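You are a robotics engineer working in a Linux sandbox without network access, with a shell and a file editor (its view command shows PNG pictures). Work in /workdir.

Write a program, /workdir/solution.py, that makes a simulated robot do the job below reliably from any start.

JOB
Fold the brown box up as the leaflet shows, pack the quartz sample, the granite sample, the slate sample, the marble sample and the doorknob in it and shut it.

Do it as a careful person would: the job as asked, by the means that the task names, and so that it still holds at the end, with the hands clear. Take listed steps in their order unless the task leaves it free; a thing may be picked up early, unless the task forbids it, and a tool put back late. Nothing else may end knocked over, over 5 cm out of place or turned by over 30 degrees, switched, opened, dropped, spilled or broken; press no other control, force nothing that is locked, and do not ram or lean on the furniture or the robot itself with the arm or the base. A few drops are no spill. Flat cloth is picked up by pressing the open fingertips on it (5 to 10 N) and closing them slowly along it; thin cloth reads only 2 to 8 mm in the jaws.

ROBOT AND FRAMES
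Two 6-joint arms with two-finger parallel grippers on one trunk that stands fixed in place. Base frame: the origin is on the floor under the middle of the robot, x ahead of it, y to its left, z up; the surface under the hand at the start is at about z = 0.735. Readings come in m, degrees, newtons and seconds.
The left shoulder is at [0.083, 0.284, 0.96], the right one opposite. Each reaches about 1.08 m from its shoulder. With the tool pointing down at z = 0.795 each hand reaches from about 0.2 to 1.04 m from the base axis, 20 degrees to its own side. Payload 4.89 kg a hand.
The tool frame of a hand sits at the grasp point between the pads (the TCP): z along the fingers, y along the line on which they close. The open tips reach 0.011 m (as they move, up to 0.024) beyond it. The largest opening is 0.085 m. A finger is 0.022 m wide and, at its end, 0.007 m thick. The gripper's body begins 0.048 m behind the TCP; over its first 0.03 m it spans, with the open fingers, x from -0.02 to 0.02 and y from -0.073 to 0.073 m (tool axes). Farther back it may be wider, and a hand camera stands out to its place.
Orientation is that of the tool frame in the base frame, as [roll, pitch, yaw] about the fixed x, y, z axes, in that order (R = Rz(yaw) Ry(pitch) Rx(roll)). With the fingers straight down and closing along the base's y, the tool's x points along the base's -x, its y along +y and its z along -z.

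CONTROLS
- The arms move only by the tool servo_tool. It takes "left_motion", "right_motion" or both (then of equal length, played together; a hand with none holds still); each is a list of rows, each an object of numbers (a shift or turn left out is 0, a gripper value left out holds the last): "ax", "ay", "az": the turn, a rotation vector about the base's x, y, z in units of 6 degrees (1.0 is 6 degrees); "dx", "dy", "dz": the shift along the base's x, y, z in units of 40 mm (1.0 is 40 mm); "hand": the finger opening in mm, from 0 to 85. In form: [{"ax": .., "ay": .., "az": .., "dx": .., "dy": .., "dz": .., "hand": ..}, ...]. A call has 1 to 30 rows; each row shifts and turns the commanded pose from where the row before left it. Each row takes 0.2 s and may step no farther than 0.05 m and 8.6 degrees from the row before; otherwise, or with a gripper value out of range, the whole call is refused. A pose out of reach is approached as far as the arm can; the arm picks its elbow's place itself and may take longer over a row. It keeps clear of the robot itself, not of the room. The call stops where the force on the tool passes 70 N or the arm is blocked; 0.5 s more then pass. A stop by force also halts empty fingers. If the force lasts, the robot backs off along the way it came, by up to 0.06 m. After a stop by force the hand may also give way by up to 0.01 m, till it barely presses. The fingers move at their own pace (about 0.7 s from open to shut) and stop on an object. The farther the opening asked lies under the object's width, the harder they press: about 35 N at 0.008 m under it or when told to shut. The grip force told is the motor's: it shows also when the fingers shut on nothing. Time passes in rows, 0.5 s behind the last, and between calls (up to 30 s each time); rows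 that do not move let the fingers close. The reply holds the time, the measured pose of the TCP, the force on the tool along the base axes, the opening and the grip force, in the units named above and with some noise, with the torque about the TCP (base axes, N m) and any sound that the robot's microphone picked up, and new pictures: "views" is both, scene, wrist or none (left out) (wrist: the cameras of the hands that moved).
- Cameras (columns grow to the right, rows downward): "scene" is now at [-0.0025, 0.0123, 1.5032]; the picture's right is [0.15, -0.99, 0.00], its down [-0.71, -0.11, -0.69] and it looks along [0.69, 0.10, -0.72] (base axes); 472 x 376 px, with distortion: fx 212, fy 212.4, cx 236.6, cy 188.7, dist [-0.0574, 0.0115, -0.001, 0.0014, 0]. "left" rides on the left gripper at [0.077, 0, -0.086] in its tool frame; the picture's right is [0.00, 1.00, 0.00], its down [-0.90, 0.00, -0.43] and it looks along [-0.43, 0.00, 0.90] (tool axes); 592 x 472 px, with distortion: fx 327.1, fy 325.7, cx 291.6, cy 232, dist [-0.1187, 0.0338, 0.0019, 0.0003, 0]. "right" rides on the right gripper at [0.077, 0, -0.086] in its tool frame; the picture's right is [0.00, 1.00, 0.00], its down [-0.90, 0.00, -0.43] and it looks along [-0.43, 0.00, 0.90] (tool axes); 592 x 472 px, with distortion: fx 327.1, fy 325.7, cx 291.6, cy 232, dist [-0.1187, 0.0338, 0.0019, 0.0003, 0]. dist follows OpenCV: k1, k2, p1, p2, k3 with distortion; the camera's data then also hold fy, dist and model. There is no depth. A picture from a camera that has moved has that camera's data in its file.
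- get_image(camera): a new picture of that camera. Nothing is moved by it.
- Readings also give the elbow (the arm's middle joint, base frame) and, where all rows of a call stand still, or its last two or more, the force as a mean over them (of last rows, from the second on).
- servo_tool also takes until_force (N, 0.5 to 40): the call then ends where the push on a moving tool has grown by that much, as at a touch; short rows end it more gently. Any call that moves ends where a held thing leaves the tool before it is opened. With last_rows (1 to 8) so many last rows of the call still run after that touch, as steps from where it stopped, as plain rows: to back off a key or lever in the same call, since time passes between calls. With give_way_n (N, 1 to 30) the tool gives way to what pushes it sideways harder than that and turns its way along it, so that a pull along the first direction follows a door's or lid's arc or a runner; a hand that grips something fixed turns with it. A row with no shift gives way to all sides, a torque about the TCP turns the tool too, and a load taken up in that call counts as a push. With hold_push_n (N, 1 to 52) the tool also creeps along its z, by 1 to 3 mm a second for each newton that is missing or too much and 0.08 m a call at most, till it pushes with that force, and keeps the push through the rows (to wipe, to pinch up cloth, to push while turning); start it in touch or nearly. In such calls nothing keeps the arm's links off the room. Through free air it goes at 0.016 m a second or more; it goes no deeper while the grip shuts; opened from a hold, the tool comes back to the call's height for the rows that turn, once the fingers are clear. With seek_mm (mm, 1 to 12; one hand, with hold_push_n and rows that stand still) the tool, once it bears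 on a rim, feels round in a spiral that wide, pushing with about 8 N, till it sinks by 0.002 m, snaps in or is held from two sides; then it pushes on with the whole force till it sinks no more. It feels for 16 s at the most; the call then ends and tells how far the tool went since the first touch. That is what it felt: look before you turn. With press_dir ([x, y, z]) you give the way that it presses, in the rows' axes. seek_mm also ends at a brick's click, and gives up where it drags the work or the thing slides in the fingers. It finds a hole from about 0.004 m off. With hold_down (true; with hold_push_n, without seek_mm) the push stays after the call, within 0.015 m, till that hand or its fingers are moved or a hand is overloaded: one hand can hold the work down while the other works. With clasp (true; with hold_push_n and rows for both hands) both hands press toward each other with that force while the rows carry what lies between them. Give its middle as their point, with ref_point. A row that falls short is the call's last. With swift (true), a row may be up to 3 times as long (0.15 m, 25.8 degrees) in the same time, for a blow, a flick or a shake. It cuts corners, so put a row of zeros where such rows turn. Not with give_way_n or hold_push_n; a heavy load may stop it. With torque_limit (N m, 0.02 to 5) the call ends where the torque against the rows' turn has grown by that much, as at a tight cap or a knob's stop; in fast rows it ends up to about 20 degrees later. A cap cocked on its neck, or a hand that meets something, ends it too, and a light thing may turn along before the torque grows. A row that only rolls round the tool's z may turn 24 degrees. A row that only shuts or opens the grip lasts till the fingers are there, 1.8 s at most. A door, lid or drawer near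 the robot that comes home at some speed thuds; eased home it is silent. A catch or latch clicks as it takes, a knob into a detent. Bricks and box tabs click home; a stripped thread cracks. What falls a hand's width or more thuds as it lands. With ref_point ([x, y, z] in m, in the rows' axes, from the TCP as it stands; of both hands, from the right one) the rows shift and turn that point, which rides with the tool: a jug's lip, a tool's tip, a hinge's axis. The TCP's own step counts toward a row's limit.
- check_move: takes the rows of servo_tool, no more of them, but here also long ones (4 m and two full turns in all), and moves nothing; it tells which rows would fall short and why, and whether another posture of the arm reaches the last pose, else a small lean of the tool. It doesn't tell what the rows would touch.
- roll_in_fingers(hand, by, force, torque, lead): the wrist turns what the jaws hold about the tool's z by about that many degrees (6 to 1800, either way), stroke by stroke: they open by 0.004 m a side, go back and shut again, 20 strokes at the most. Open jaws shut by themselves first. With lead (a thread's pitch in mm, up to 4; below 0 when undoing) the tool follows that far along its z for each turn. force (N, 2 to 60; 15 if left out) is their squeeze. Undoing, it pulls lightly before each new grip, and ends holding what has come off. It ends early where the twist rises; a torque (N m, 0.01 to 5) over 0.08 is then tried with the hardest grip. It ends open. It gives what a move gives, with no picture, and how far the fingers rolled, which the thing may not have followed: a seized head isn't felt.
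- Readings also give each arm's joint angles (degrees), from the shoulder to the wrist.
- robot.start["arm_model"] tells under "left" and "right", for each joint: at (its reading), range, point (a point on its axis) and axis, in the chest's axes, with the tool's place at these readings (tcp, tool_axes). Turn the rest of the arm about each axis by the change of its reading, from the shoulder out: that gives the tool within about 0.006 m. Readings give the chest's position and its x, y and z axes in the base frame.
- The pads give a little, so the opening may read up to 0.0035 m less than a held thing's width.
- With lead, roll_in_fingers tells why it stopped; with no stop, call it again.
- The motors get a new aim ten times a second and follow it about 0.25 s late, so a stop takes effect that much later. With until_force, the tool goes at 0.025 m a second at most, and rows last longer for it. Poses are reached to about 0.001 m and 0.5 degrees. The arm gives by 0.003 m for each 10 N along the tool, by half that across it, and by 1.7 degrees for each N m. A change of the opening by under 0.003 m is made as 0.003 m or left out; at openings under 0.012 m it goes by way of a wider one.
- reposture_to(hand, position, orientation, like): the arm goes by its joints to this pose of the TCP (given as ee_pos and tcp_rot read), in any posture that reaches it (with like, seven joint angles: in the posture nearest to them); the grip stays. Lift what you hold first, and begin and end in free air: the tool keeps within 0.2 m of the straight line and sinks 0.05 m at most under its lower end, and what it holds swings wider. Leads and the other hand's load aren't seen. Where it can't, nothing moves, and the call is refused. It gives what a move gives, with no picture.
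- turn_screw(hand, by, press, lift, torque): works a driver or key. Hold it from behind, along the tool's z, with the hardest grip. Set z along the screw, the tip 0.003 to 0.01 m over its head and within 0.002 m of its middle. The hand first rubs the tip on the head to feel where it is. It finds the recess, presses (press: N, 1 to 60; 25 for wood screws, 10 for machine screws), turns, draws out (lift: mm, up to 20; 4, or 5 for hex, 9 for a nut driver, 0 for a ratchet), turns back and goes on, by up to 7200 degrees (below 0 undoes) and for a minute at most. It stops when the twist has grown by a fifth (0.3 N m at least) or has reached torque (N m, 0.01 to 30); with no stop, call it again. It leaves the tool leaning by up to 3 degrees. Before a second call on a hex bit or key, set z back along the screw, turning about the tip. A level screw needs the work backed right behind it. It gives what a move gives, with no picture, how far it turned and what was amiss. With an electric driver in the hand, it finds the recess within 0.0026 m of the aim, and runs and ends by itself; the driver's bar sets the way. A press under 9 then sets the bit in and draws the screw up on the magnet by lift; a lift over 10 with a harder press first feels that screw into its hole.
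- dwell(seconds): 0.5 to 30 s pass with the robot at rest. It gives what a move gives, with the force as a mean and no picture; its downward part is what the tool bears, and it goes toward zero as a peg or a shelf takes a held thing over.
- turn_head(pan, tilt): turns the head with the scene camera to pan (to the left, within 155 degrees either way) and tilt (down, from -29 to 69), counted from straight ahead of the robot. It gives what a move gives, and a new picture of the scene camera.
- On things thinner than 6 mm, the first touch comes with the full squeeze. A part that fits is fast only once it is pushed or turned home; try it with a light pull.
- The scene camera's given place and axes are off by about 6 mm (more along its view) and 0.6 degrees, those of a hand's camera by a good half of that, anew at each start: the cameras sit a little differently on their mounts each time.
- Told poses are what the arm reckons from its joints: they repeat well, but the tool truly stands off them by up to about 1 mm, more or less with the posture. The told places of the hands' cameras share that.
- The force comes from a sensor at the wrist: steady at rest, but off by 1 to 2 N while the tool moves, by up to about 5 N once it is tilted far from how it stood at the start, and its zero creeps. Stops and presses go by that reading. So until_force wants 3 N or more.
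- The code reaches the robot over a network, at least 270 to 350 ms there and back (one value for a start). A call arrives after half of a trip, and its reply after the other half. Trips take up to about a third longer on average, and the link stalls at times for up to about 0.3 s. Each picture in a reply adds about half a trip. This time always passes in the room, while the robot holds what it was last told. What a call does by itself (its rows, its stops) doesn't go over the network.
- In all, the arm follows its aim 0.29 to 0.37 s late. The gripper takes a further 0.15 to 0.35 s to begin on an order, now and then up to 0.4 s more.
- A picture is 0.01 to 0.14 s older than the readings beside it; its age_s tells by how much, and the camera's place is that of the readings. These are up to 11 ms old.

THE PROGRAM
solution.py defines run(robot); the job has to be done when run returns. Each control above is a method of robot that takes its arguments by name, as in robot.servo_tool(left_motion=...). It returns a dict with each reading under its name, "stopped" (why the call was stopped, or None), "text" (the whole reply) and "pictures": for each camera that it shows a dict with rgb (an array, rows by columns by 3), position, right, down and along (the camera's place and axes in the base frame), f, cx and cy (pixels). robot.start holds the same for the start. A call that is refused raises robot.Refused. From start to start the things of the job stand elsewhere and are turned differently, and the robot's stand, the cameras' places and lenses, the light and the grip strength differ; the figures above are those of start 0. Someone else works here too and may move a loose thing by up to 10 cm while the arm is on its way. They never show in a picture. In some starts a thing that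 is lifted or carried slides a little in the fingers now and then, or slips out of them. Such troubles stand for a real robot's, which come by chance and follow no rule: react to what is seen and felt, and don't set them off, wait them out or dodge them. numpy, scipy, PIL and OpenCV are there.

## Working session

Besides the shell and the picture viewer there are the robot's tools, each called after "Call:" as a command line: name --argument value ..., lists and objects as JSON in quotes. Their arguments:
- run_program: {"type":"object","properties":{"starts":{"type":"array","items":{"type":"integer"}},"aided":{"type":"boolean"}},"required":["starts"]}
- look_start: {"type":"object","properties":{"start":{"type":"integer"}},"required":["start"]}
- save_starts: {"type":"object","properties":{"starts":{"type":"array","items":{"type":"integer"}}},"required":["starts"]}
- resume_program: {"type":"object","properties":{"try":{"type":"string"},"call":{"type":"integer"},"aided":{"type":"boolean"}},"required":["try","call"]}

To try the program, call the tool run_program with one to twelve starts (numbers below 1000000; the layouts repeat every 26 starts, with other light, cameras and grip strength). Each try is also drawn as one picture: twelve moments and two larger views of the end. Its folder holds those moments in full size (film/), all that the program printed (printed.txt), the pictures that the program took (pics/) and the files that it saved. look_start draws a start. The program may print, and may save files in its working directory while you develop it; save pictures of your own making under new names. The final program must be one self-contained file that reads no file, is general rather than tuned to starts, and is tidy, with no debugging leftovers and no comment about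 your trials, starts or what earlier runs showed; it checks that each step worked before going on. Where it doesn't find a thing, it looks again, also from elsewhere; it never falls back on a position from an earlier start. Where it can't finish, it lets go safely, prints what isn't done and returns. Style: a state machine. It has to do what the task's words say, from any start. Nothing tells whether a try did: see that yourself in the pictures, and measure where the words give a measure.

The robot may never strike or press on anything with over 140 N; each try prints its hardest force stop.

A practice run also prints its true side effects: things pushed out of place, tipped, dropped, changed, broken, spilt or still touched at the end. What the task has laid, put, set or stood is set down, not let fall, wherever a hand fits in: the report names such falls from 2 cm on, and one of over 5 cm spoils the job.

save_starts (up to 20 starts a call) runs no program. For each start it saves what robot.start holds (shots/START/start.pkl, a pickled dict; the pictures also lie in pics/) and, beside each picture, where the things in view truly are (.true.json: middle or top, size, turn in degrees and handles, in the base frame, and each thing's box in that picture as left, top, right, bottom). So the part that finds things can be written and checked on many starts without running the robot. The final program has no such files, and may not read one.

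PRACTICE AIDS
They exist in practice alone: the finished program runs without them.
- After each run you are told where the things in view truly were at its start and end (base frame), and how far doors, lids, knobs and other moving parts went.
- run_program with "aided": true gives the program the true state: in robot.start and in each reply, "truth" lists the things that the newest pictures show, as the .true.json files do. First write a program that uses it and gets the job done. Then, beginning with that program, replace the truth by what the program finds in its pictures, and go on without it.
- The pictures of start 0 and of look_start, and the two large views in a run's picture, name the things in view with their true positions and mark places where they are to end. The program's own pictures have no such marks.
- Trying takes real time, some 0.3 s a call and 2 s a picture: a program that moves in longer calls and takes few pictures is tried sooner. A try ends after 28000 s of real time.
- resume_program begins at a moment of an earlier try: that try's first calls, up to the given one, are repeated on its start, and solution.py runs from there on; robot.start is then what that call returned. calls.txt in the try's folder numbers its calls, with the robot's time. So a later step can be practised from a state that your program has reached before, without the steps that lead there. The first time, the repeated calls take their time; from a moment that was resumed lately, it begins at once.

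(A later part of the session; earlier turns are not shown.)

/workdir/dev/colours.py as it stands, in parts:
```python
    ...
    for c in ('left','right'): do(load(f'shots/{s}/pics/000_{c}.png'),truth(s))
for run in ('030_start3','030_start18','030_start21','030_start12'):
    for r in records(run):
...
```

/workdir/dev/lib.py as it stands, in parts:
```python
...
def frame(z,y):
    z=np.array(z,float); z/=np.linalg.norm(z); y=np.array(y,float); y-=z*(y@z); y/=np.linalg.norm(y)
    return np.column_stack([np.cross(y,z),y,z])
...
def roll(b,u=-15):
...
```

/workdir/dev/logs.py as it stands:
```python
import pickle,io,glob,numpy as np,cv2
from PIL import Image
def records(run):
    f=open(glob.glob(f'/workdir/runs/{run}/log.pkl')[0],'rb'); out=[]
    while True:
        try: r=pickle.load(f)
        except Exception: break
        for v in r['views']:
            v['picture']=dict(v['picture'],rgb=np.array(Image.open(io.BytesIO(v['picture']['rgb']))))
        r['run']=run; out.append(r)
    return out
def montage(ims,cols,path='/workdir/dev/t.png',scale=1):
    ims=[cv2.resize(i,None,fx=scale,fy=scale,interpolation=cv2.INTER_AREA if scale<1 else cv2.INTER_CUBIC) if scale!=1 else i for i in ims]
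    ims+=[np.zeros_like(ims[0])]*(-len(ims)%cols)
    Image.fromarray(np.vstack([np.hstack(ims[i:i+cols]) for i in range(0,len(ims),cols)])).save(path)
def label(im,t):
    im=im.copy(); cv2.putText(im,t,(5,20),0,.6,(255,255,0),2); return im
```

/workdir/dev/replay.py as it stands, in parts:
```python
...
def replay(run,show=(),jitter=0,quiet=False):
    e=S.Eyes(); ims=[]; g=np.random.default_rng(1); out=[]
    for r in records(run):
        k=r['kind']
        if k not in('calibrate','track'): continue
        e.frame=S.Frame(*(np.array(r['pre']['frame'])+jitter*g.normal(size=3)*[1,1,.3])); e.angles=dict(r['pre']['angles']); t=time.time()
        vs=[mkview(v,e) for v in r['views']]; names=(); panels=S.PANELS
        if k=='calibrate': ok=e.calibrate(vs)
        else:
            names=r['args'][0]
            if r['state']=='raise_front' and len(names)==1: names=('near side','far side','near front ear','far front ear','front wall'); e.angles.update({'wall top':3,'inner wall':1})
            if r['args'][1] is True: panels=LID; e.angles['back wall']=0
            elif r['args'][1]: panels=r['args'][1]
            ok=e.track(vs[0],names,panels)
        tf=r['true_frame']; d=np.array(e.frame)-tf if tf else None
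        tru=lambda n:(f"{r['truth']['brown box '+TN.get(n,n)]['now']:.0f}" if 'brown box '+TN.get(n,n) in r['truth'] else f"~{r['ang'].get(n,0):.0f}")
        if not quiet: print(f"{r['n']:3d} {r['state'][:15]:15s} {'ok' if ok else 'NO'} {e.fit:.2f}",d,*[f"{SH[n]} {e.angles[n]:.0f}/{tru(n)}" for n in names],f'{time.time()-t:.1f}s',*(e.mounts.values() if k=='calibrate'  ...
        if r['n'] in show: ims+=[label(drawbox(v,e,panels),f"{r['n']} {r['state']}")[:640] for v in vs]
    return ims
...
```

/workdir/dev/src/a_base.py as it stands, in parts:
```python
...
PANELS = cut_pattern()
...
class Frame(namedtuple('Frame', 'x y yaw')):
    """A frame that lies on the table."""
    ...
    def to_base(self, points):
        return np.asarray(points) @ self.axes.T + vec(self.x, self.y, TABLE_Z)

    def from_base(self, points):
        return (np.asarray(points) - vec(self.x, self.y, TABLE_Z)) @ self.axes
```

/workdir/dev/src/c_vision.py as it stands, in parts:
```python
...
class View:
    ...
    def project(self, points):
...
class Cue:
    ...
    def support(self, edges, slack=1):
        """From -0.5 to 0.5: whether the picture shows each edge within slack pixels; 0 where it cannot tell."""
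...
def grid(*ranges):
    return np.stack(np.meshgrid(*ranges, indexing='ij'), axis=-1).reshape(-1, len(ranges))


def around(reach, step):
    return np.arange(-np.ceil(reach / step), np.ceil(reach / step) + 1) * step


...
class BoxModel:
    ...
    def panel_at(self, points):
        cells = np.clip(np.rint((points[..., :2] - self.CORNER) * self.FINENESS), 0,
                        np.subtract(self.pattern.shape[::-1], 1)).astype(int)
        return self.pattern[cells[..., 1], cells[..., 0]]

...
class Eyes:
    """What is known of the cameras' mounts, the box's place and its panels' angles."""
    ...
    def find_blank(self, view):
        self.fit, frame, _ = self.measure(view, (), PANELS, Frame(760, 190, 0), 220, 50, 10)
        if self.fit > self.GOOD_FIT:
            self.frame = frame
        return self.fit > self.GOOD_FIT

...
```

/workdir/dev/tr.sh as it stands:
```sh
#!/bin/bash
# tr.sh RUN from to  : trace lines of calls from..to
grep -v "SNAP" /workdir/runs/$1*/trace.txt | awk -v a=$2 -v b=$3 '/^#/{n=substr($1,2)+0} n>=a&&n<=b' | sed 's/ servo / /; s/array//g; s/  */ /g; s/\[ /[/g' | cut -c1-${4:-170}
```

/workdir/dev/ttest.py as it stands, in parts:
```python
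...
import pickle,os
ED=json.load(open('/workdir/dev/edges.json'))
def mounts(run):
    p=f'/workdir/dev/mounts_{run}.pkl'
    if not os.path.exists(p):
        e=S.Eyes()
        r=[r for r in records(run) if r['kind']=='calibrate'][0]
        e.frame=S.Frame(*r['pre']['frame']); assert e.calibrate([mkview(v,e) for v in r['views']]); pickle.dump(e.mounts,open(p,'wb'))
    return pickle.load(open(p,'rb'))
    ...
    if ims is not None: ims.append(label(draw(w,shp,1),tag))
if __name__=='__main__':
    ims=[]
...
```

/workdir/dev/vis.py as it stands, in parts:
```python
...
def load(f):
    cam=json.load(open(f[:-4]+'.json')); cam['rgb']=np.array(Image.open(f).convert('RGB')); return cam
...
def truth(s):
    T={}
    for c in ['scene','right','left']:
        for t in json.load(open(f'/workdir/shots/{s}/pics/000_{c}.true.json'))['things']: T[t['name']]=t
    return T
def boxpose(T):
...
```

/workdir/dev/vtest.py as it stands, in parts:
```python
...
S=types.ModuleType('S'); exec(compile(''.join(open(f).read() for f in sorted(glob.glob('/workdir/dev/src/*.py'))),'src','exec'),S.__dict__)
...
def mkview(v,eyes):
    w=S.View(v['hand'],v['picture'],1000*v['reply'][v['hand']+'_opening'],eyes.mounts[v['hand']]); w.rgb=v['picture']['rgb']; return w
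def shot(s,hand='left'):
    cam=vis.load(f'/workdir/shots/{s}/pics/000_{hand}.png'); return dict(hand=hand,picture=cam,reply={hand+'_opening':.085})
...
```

View /workdir/dev/t.png

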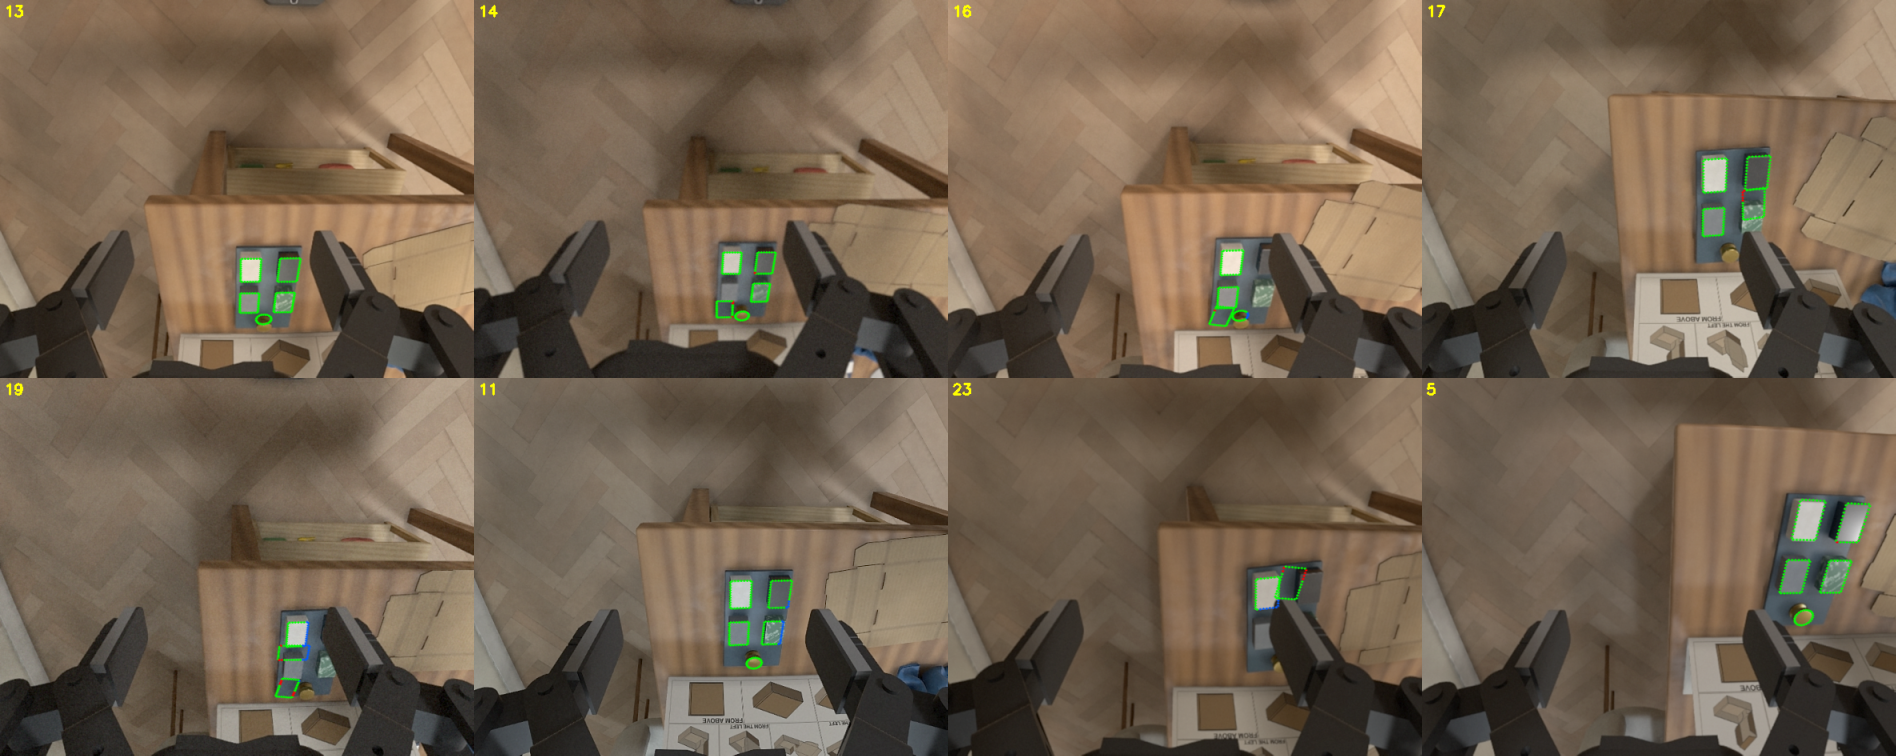

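```bash
cd /workdir && cat > dev/etest.py <<'E'
import sys; sys.path.insert(0,'/workdir/dev')
from vtest import *
from ttest import mounts
from scipy import ndimage
ED=json.load(open('/workdir/dev/edges.json'))
def prof(w,e):
    xs=np.arange(w.position[0]-120,w.position[0]+260,1.); ys=w.position[1]+S.around(330,4)
    P=S.grid(xs,ys,(S.TABLE_Z,)).reshape(len(xs),len(ys),3)
    ok=w.at(w.clear,P)&(w.at(w.warmth,P)>-.5)
    ok&=~ndimage.binary_dilation(e.box.panel_at(e.frame.from_base(P))>=0,np.ones((9,5)))
    ok=ndimage.binary_erosion(ok,np.ones((17,1)))
    red=ndimage.uniform_filter1d(w.at(w.colour[...,1],P),8,axis=0)
    step=np.clip(np.roll(red,-6,0)-np.roll(red,6,0),-.05,.08)*ok
    sup=(w.outlines.support(P[:,:,None]+np.outer((-1,1),S.Y),0)+.5)*ok
    n=np.maximum(ok.sum(1),40)
    return xs,step.sum(1)/n,sup.sum(1)/n,ok.sum(1)
if __name__=='__main__':
    import matplotlib; matplotlib.use('Agg'); import matplotlib.pyplot as plt
    cases=[]
    for s in (0,3,5,12,13,14,19,23):
        e=S.Eyes(); w=mkview(shot(s),e); c,yaw=vis.boxpose({n:t for n,t in vis.truth(s).items() if 'centre' in t}); e.frame=S.Frame(c[0]*1000,c[1]*1000,np.degrees(yaw)); cases.append((str(s),w,e,ED[s][2]))
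    for run in ('030_start3','030_start18','030_start21','030_start12'):
        e=S.Eyes(); e.mounts=mounts(run)
        r=[r for r in records(run) if r['kind']=='calibrate'][0]; e.frame=S.Frame(*r['true_frame'])
        for i in (0,1,3): cases.append((run[4:]+f' v{i}',mkview(r['views'][i],e),e,ED[int(run[9:])][2]))
    f,ax=plt.subplots(5,4,figsize=(19,12))
    for a,(t,w,e,ed) in zip(ax.ravel(),cases):
        xs,st,su,n=prof(w,e); a.plot(xs-ed,st*10,xs-ed,su,xs-ed,n/200); a.set_title(f'{t} cam{w.position[0]-ed:.0f}'); a.axvline(0,c='k',lw=.5); a.set_xlim(-100,120); a.set_ylim(-.3,.9)
    plt.tight_layout(); plt.savefig('/workdir/dev/t.png')
E
python3 -c "import matplotlib" && python3 dev/etest.py
```

```text
Traceback (most recent call last):
  File "<string>", line 1, in <module>
    import matplotlib
ModuleNotFoundError: No module named 'matplotlib'
```

```bash
cd /workdir && python3 - <<'E'
s=open('dev/etest.py').read()
s=s.replace("    import matplotlib; matplotlib.use('Agg'); import matplotlib.pyplot as plt\n","")
s=s[:s.index("    f,ax=plt")]+'''    ims=[]
    for t,w,e,ed in cases:
        xs,st,su,n=prof(w,e); im=np.full((220,440,3),40,np.uint8); cv2.line(im,(200,0),(200,220),(120,120,120)); cv2.line(im,(0,170),(440,170),(120,120,120))
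        for y,c in ((st*10,(255,80,80)),(su,(80,255,80)),(n/200,(90,90,255))): cv2.polylines(im,[np.c_[200+2*(xs-ed),170-170*y].astype(np.int32)],False,c)
        ims.append(label(im,f'{t} cam{w.position[0]-ed:.0f}'))
    montage(ims,4)
'''
open('dev/etest.py','w').write(s)
E
python3 dev/etest.py && echo ok
```

```text
ok
```

View /workdir/dev/t.png

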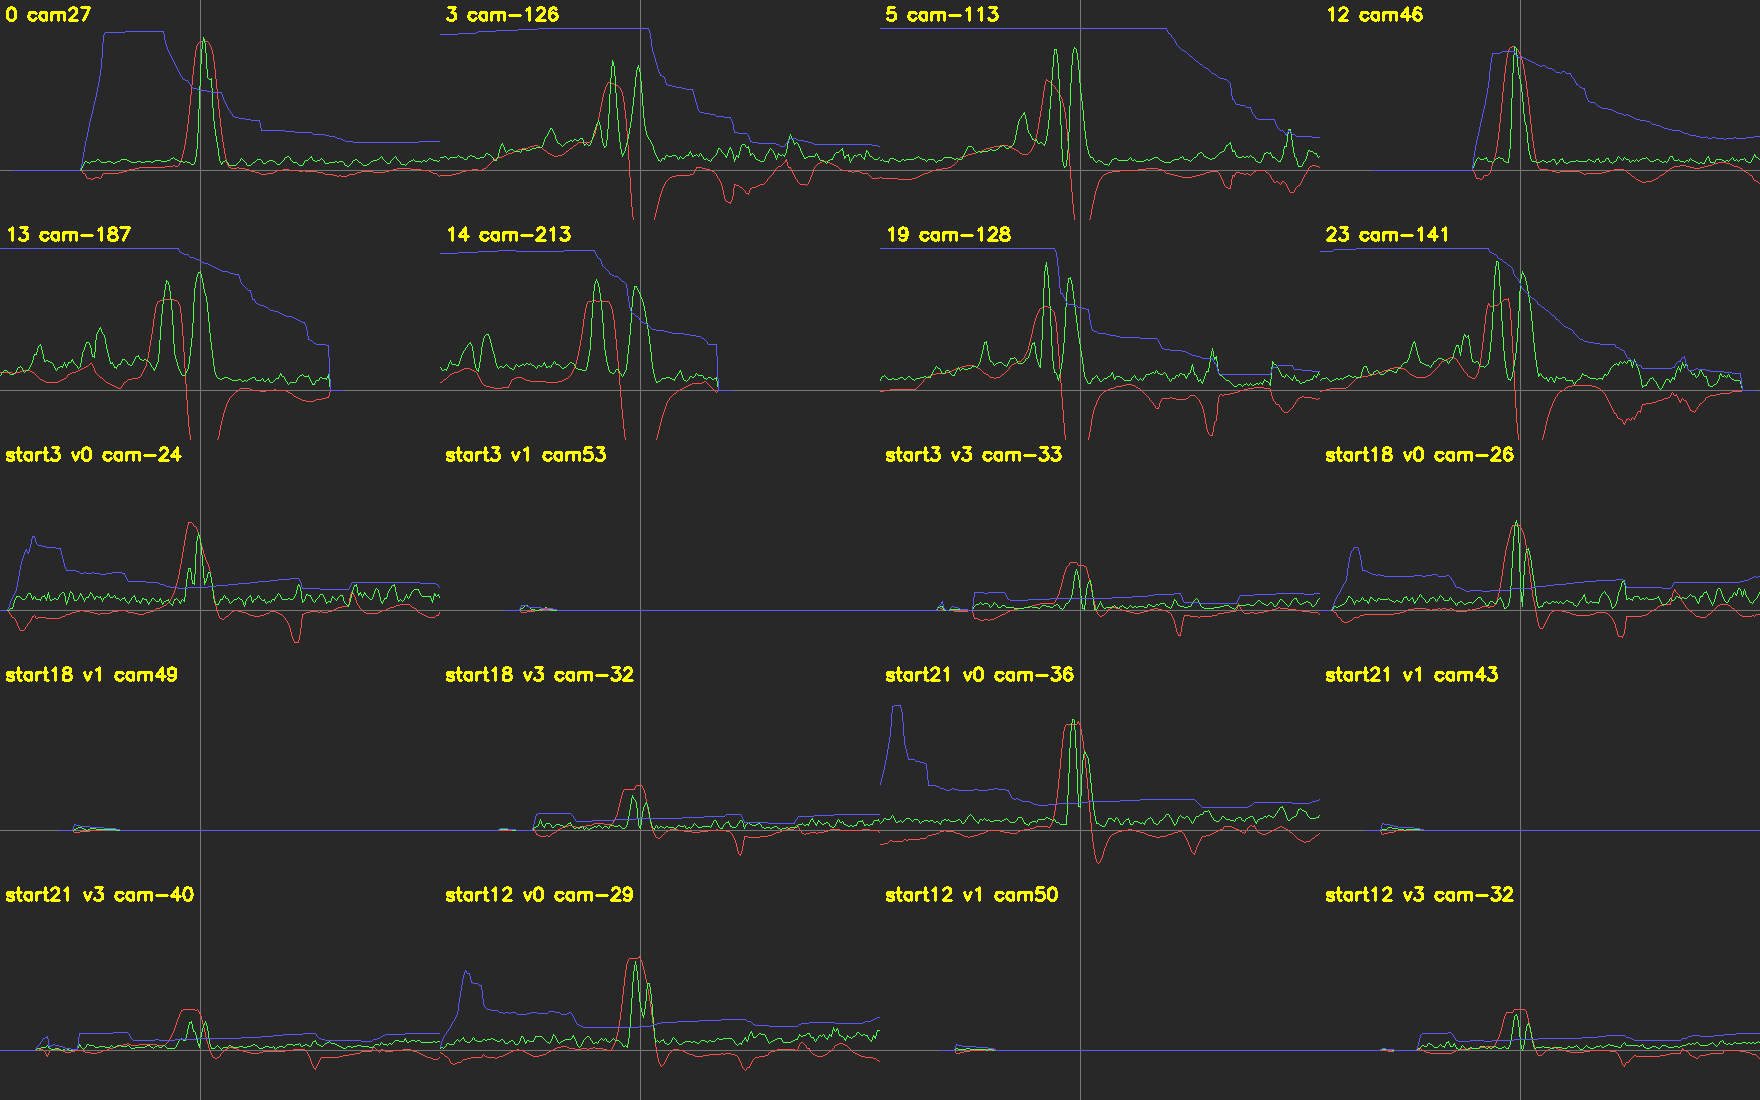

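```bash
cd /workdir && python3 - <<'E'
import sys; sys.path.insert(0,'dev')
from vtest import *
ims=[]
for s in (5,6,10,17,22,24,1,2,8,12,13,18):
    e=S.Eyes(); w=mkview(shot(s),e); ok=e.find_blank(w)
    P=S.grid(np.arange(330,-140,-1.),np.arange(400,-230,-1.),(3,)); p=w.project(e.frame.to_base(P)).reshape(470,630,2).astype(np.float32)
    im=cv2.remap(w.rgb,p[...,0],p[...,1],cv2.INTER_CUBIC); im=(255*(im/255.)**.7).astype(np.uint8)
    for pn in S.PANELS.values(): cv2.polylines(im,[np.array([(400-v,330-u) for u,v in pn.outline],np.int32)],True,(255,255,0))
    ims.append(label(im,f'{s} {ok} {e.fit:.2f} {np.array(e.frame)}'))
montage(ims,4,scale=.76)
E
```

```text
(no output)
```

View /workdir/dev/t.png

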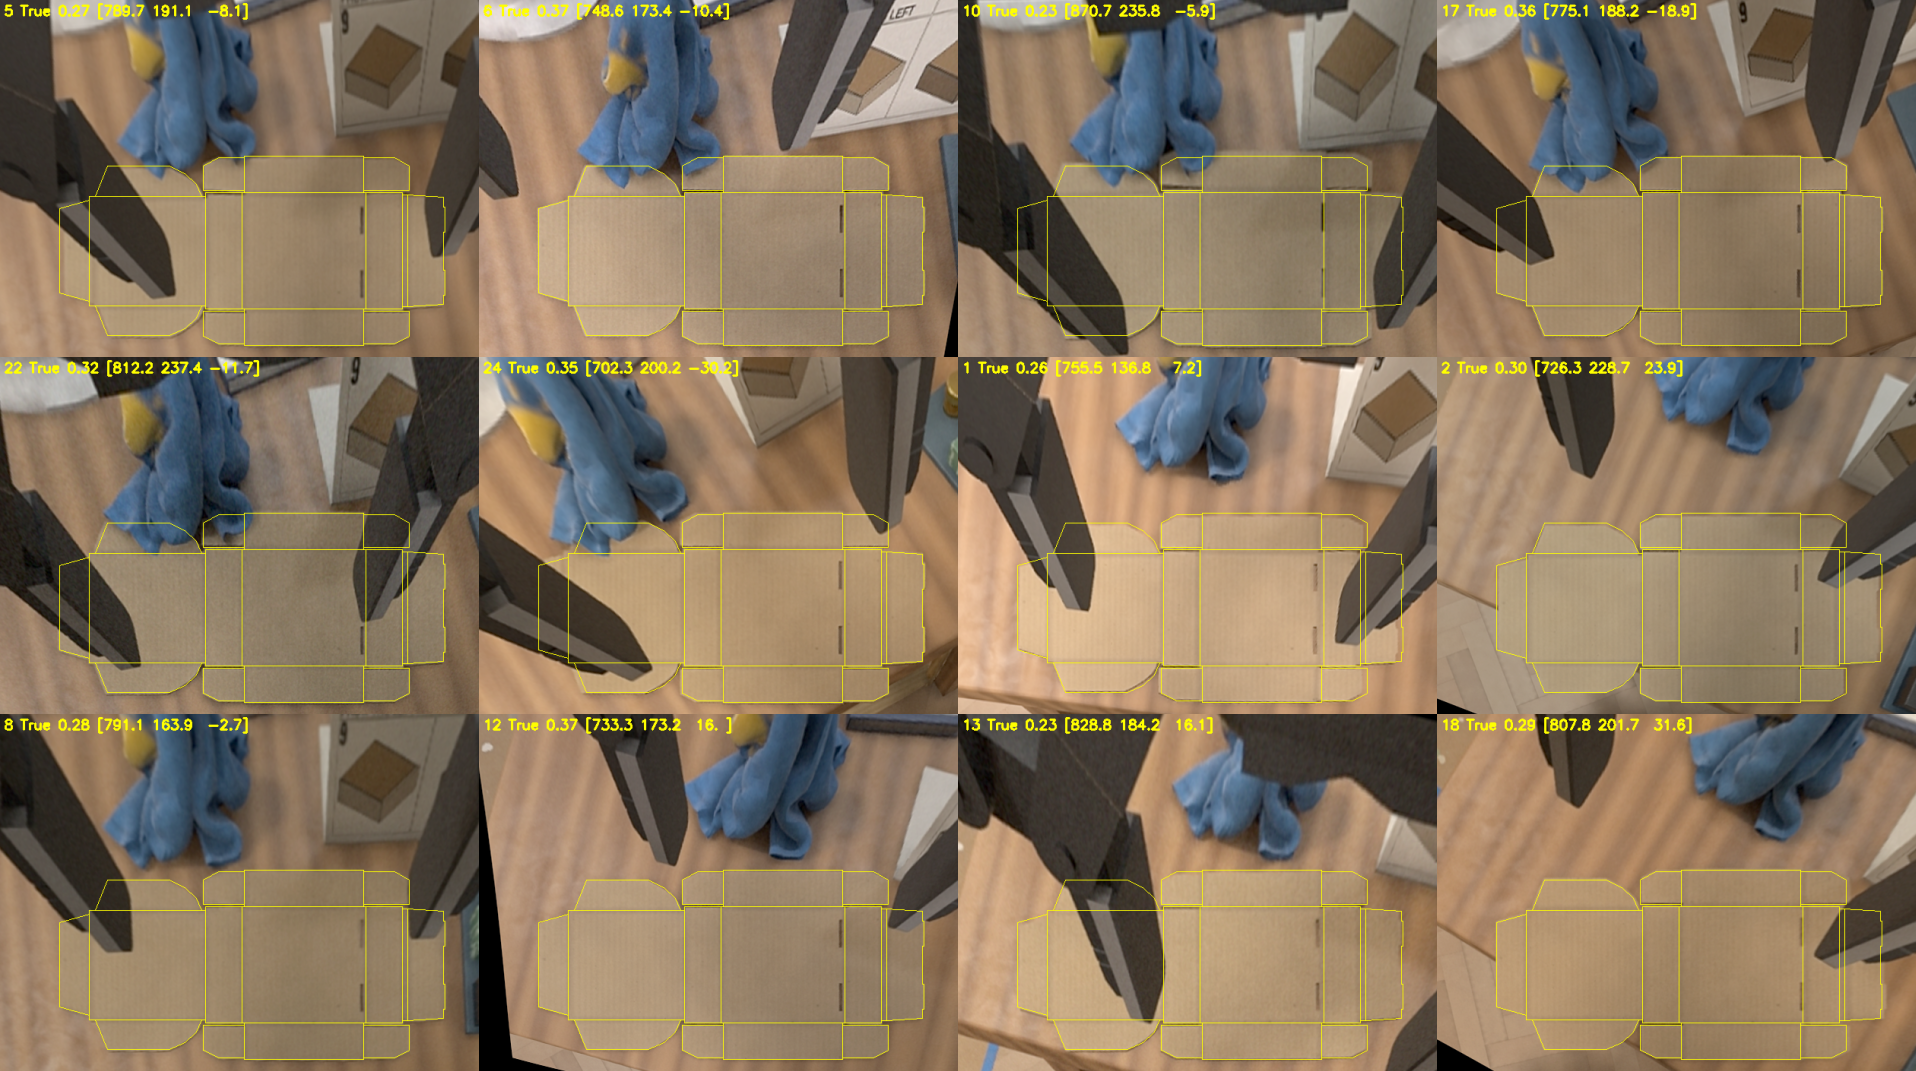

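```bash
cd /workdir && for r in 029_start3 029_start18 029_start21 030_start3 030_start18 030_start21 030_start12; do echo "-- $r"; grep -B1 "EYES track" runs/$r/trace.txt | grep -v "^--" | grep -v MISSING | sed 's/EYES track True//; s/\[.*\]//; s/cpu.*//' | tr -d '\n' | sed 's/  */ /g; s/[{'"'"':,]//g; s/}/ |/g'; echo; grep "^==" runs/$r/trace.txt | awk '{print $2}' | uniq -c | awk '$1>1{printf "%s x%s ",$2,$1}'; echo; done; dev/tr.sh 030_start12 30 66 200
```

```text
-- 029_start3
#39 picture left | fs=88 ffe=-31 fs 88 | #49 picture right | ns=91 fs=88 ffe=-31 nbe=-28 fbe=-31 ns 91 fs 88 nfe 0 ffe -31 | #57 picture right | ns=91 fs=84 ffe=70 nbe=-28 fbe=-31 ns 91 fs 84 nfe 83 ffe 70 | #63 picture right | ns=91 fs=80 ffe=98 nbe=-28 fbe=-31 ns 91 fs 80 nfe 83 ffe 98 | #68 picture right | ns=91 fs=92 ffe=98 nbe=-28 fbe=-31 ns 91 fs 92 nfe 83 ffe 98 | #73 picture right | ns=91 fs=92 ffe=98 nbe=-28 fbe=-31 F 0 | #78 picture right | ns=91 fs=92 ffe=98 nbe=-28 fbe=-31 F 0 | #83 picture right | ns=91 fs=92 ffe=98 nbe=-28 fbe=-31 F 0 | #88 picture right | ns=91 fs=92 ffe=98 nbe=-28 fbe=-31 F 0 | 
place_blank x2 fold_front_ears x2 raise_front x4 
-- 029_start18
#45 picture left | fs=88 ffe=-31 fs 88 | #55 picture right | ns=90 fs=88 ffe=-31 nbe=-28 fbe=-31 ns 90 fs 88 nfe 0 ffe -31 | #63 picture right | ns=91 fs=83 ffe=68 nbe=-28 fbe=-31 ns 91 fs 83 nfe 83 ffe 68 | #69 picture right | ns=91 fs=81 ffe=98 nbe=-28 fbe=-31 ns 91 fs 81 nfe 83 ffe 98 | #74 picture right | ns=91 fs=92 ffe=98 nbe=-28 fbe=-31 ns 91 fs 92 nfe 83 ffe 98 | 
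place_blank x3 fold_front_ears x2 raise_front x4 
-- 029_start21
#39 picture left | fs=89 ffe=-30 fs 89 | #49 picture right | ns=89 fs=89 ffe=-30 nbe=-23 fbe=-30 ns 89 fs 89 nfe 0 ffe -30 | #57 picture right | ns=90 fs=84 ffe=70 nbe=-24 fbe=-30 ns 90 fs 84 nfe 83 ffe 70 | #63 picture right | ns=90 fs=80 ffe=97 nbe=-24 fbe=-30 ns 90 fs 80 nfe 83 ffe 97 | #68 picture right | ns=90 fs=92 ffe=97 nbe=-24 fbe=-30 ns 90 fs 92 nfe 83 ffe 97 | #73 picture right | ns=90 fs=92 ffe=97 nbe=-24 fbe=-30 F 1 | #78 picture right | ns=90 fs=92 ffe=97 nbe=-24 fbe=-30 F 1 | #83 picture right | ns=89 fs=92 ffe=97 nbe=-24 fbe=-30 F 1 | 
place_blank x2 fold_front_ears x2 raise_front x4 
-- 030_start3
 fs 86 | ns 92 fs 86 nfe -28 ffe -23 | ns 85 fs 82 nfe 82 ffe 82 | ns 92 fs 90 nfe 82 ffe 82 | F 41 | F 90 | nbe -28 fbe -23 | nbe 92 fbe 92 | B 34 |  | nw 99 fw 98 | fl 64 | B 34 | B 34 | B 51 lid 34 | lid 93 | lid 93 | 
pack x6 
-- 030_start18
 fs 89 | ns 90 fs 89 nfe -28 ffe -30 | ns 84 fs 82 nfe 80 ffe 82 | ns 90 fs 92 nfe 80 ffe 82 | F 41 | F 90 | nbe -28 fbe -30 | nbe 92 fbe 91 | B 34 |  | nw 99 fw 98 | fl 65 | B 34 | B 34 | B 52 lid 34 | lid 91 | lid 91 | 
place_blank x3 free_lid x2 pack x6 
-- 030_start21
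 fs 88 | ns 91 fs 88 nfe -28 ffe -31 | ns 84 fs 83 nfe 81 ffe 83 | ns 91 fs 92 nfe 81 ffe 83 | F 41 | F 90 | nbe -28 fbe -31 | nbe 93 fbe 92 | B 34 |  | nw 99 fw 98 | fl 64 | B 34 | B 34 | B 51 lid 34 | lid 90 | lid 91 | 
free_lid x2 pack x6 
-- 030_start12
 fs 88 | ns 85 fs 88 nfe -28 ffe -37 | ns 95 fs 88 nfe -28 ffe -37 | ns 96 fs 82 nfe 3 ffe -37 | ns 96 fs 85 nfe 4 ffe -36 | ns 96 fs 85 nfe 4 ffe -36 | 
place_blank x2 fold_near_side x2 fold_front_ears x4 
#30 t66 fold_far_side L[102.6 30.2 2.9] f[14.4 3. 0.3] w42.9 | b[0.3 0.3] 0.2
#31 t68 fold_far_side L[93.9 30.6 29.1] f[10.6 3.3 3.1] w41.9 | fs=34 b[-0.1 0.5] 0.5
#32 t70 fold_far_side L[111. 29.5 30.9] f[-1.2 0.6 0.6] w40.0 | fs=13 b[-0.1 0.5] 0.5
#33 t72 fold_far_side L[116.2 29.2 29.9] f[-0.7 0.6 0.6] w24.0 | fs=13 b[-0.1 0.5] 0.5
#34 t73 fold_far_side L[115.9 29.3 9.1] f[-1.3 0.6 0.8] w24.0 | fs=13 b[-0.1 0.5] 0.5
#35 t78 fold_far_side L[34.5 29. 22.6] f[6.7 0.7 17.3] w25.3 | fs=147 ffe=-28 fbe=-28 b[-0.1 0.5] 0.5
#36 t87 fold_far_side dwell | fs=158 ffe=-68 fbe=-68 b[-0.1 0.7] 0.5
#37 t90 fold_far_side L[112.1 29.2 75.5] f[-0.5 0.5 -0.3] w24.0 | fs=88 ffe=-37 fbe=-37 b[0.5 0.7] 0.5
#38 t92 fold_far_side L[29.1 89. 184.4] f[-0.1 -0.4 0. ] w24.0 | fs=88 ffe=-37 b[0.5 0.7] 0.5
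#39 picture left | fs=88 ffe=-37
 MISSING []
 EYES track True [598.8 123. 1.4] {'fs': 88} cpu 0.0
#40 t94 fold_near_side R[-19. -30.7 58.6] f[1.3 -0.1 -0.7] w0.0 | fs=88 ffe=-37 b[-0. -0.2] 0.0
#41 t97 fold_near_side L[20.5 59.2 108.8] f[-2.8 -1.9 -2.7] w0.0 R[-140.4 -59.7 100.8] f[-0.3 1.2 0.2] w0.0 | fs=88 fbe=-37 b[0.1 -0.2] -0.1
#42 t99 fold_near_side L[10. 39.1 6.5] f[-2.2 -1.3 -2.6] w0.0 | fs=88 ffe=-37 fbe=-37 b[0. -0.3] -0.1
#43 t101 fold_near_side L[10.4 39.1 4.2] f[-11.3 -2.5 34.5] w0.0 | fs=88 ffe=-37 fbe=-37 b[0. -0.3] -0.1
#44 t103 fold_near_side R[-138.9 -39.6 -11.2] f[-1.1 1.9 0.4] w0.0 | fs=88 ffe=-37 fbe=-37 b[0.2 -0.3] -0.0 right hand out of reach, approached as far as the arm can: row 3 (row 3: the arm would meet 
#45 t108 fold_near_side R[-51.7 -39.2 24.7] f[-3.3 -1.2 10.7] w0.0 | ns=142 fs=88 nfe=-16 nbe=-16 fbe=-37 b[1. -0.2] 0.0
#46 t117 fold_near_side dwell | ns=144 fs=88 nfe=-21 nbe=-21 fbe=-37 b[1.6 -0. ] -0.2
#47 t121 fold_near_side R[-104.5 -39.8 87.8] f[-0.7 1.4 -0.1] w0.0 | ns=85 fs=88 nfe=-8 ffe=-37 nbe=-8 fbe=-37 b[1.6 0. ] -0.3
#48 t124 fold_near_side R[14.1 -99.3 195.4] f[0.1 0.7 -0.7] w0.0 | ns=85 fs=88 ffe=-37 nbe=-8 fbe=-37 b[1.6 0. ] -0.2
#49 picture right | ns=85 fs=88 ffe=-37 nbe=-8 fbe=-37
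 MISSING ['near front ear']
 EYES track True [600.4 123.1 1.2] {'ns': 85, 'fs': 88, 'nfe': -28, 'ffe': -37} cpu 0.0
#50 t127 fold_near_side R[-124.2 -40.4 23.5] f[-0.2 1.7 0.5] w0.0 | ns=85 fs=88 nfe=-8 nbe=-8 fbe=-37 b[0.1 0.3] -0.1
#51 t132 fold_near_side R[-52.2 -40. 10.9] f[-10.4 -2.5 18.1] w0.0 | ns=160 fs=88 nfe=-74 nbe=-74 fbe=-37 b[0.8 0.3] 0.1
#52 t141 fold_near_side dwell | ns=160 fs=88 nfe=-76 nbe=-76 fbe=-37 b[1.2 0.3] -0.1
#53 t144 fold_near_side R[-103.4 -40.1 76.5] f[-0.3 1.8 -0.2] w0.0 | ns=95 fs=88 nfe=-43 ffe=-37 nbe=-43 fbe=-37 b[1.1 0.3] -0.1
#54 t146 fold_near_side R[15.6 -100.4 184.4] f[-0.1 0.1 -0.5] w0.0 | ns=95 fs=88 ffe=-37 nbe=-43 fbe=-37 b[1.1 0.3] -0.0
#55 picture right | ns=95 fs=88 ffe=-37 nbe=-43 fbe=-37
 MISSING ['near front ear']
 EYES track True [601.6 123.4 1.2] {'ns': 95, 'fs': 88, 'nfe': -28, 'ffe': -37} cpu 0.0
#56 t149 fold_front_ears R[-117.3 -90.6 24.5] f[1. -0.1 0.1] w0.0 | ns=95 fs=88 nfe=-43 nbe=-43 fbe=-37 b[0. 0.] -0.1
#57 t155 fold_front_ears R[-47.6 -48.3 24.3] f[0.5 -0. 2. ] w0.0 | ns=126 fs=88 nfe=-4 nbe=-43 fbe=-37 b[13.9 11.4] 10.0
#58 t157 fold_front_ears R[-48.2 -107.6 84.1] f[0.6 0.3 -0.5] w0.0 | ns=96 fs=88 nbe=-43 fbe=-37 b[13.9 11.2] 9.8
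#59 t160 fold_front_ears R[131.9 -70.6 45.5] f[-6.1 -2.1 38.9] w0.0 | ns=96 fs=82 ffe=-37 nbe=-43 fbe=-37 b[13.7 11.4] 10.1
#60 t166 fold_front_ears R[52.5 -47.2 24.2] f[0.3 0.3 0. ] w0.0 | ns=96 fs=82 ffe=-37 fbe=-37 b[13.7 10.6] 10.0
#61 t168 fold_front_ears R[50.3 -108.3 82.9] f[0.6 0.4 -1. ] w0.0 | ns=96 fs=82 nbe=-43 fbe=-37 b[13.7 10.4] 10.1
#62 t170 fold_front_ears R[16.2 -99.9 183.8] f[0.4 -0.6 -0.3] w0.0 | ns=96 fs=82 ffe=-37 nbe=-43 fbe=-37 b[13.7 10.3] 10.1
#63 picture right | ns=96 fs=82 ffe=-37 nbe=-43 fbe=-37
 MISSING []
 EYES track True [615. 134. 11.2] {'ns': 96, 'fs': 82, 'nfe': 3, 'ffe': -37} cpu 0.0
#64 t173 fold_front_ears R[-99.5 -112.2 25.1] f[0.3 -0.1 0. ] w0.0 | ns=96 fs=82 nbe=-43 fbe=-37 b[-0. 0.] 0.1
#65 t177 fold_front_ears R[-41.2 -69.1 32.6] f[0.5 0.2 1.1] w0.0 | ns=124 fs=85 nfe=-4 nbe=-42 fbe=-37 b[12.5 10. ] 9.9 stops so far: 1, the hardest at 70 N stopped in row 14 (left hand): the force on
#66 t178 fold_front_ears R[-42.2 -70.5 109.7] f[0.9 0.1 -0.7] w0.0 | ns=96 fs=85 nfe=-4 nbe=-42 fbe=-37 b[13.5 10.6] 10.2 stops so far: 1, the hardest at 70 N
```

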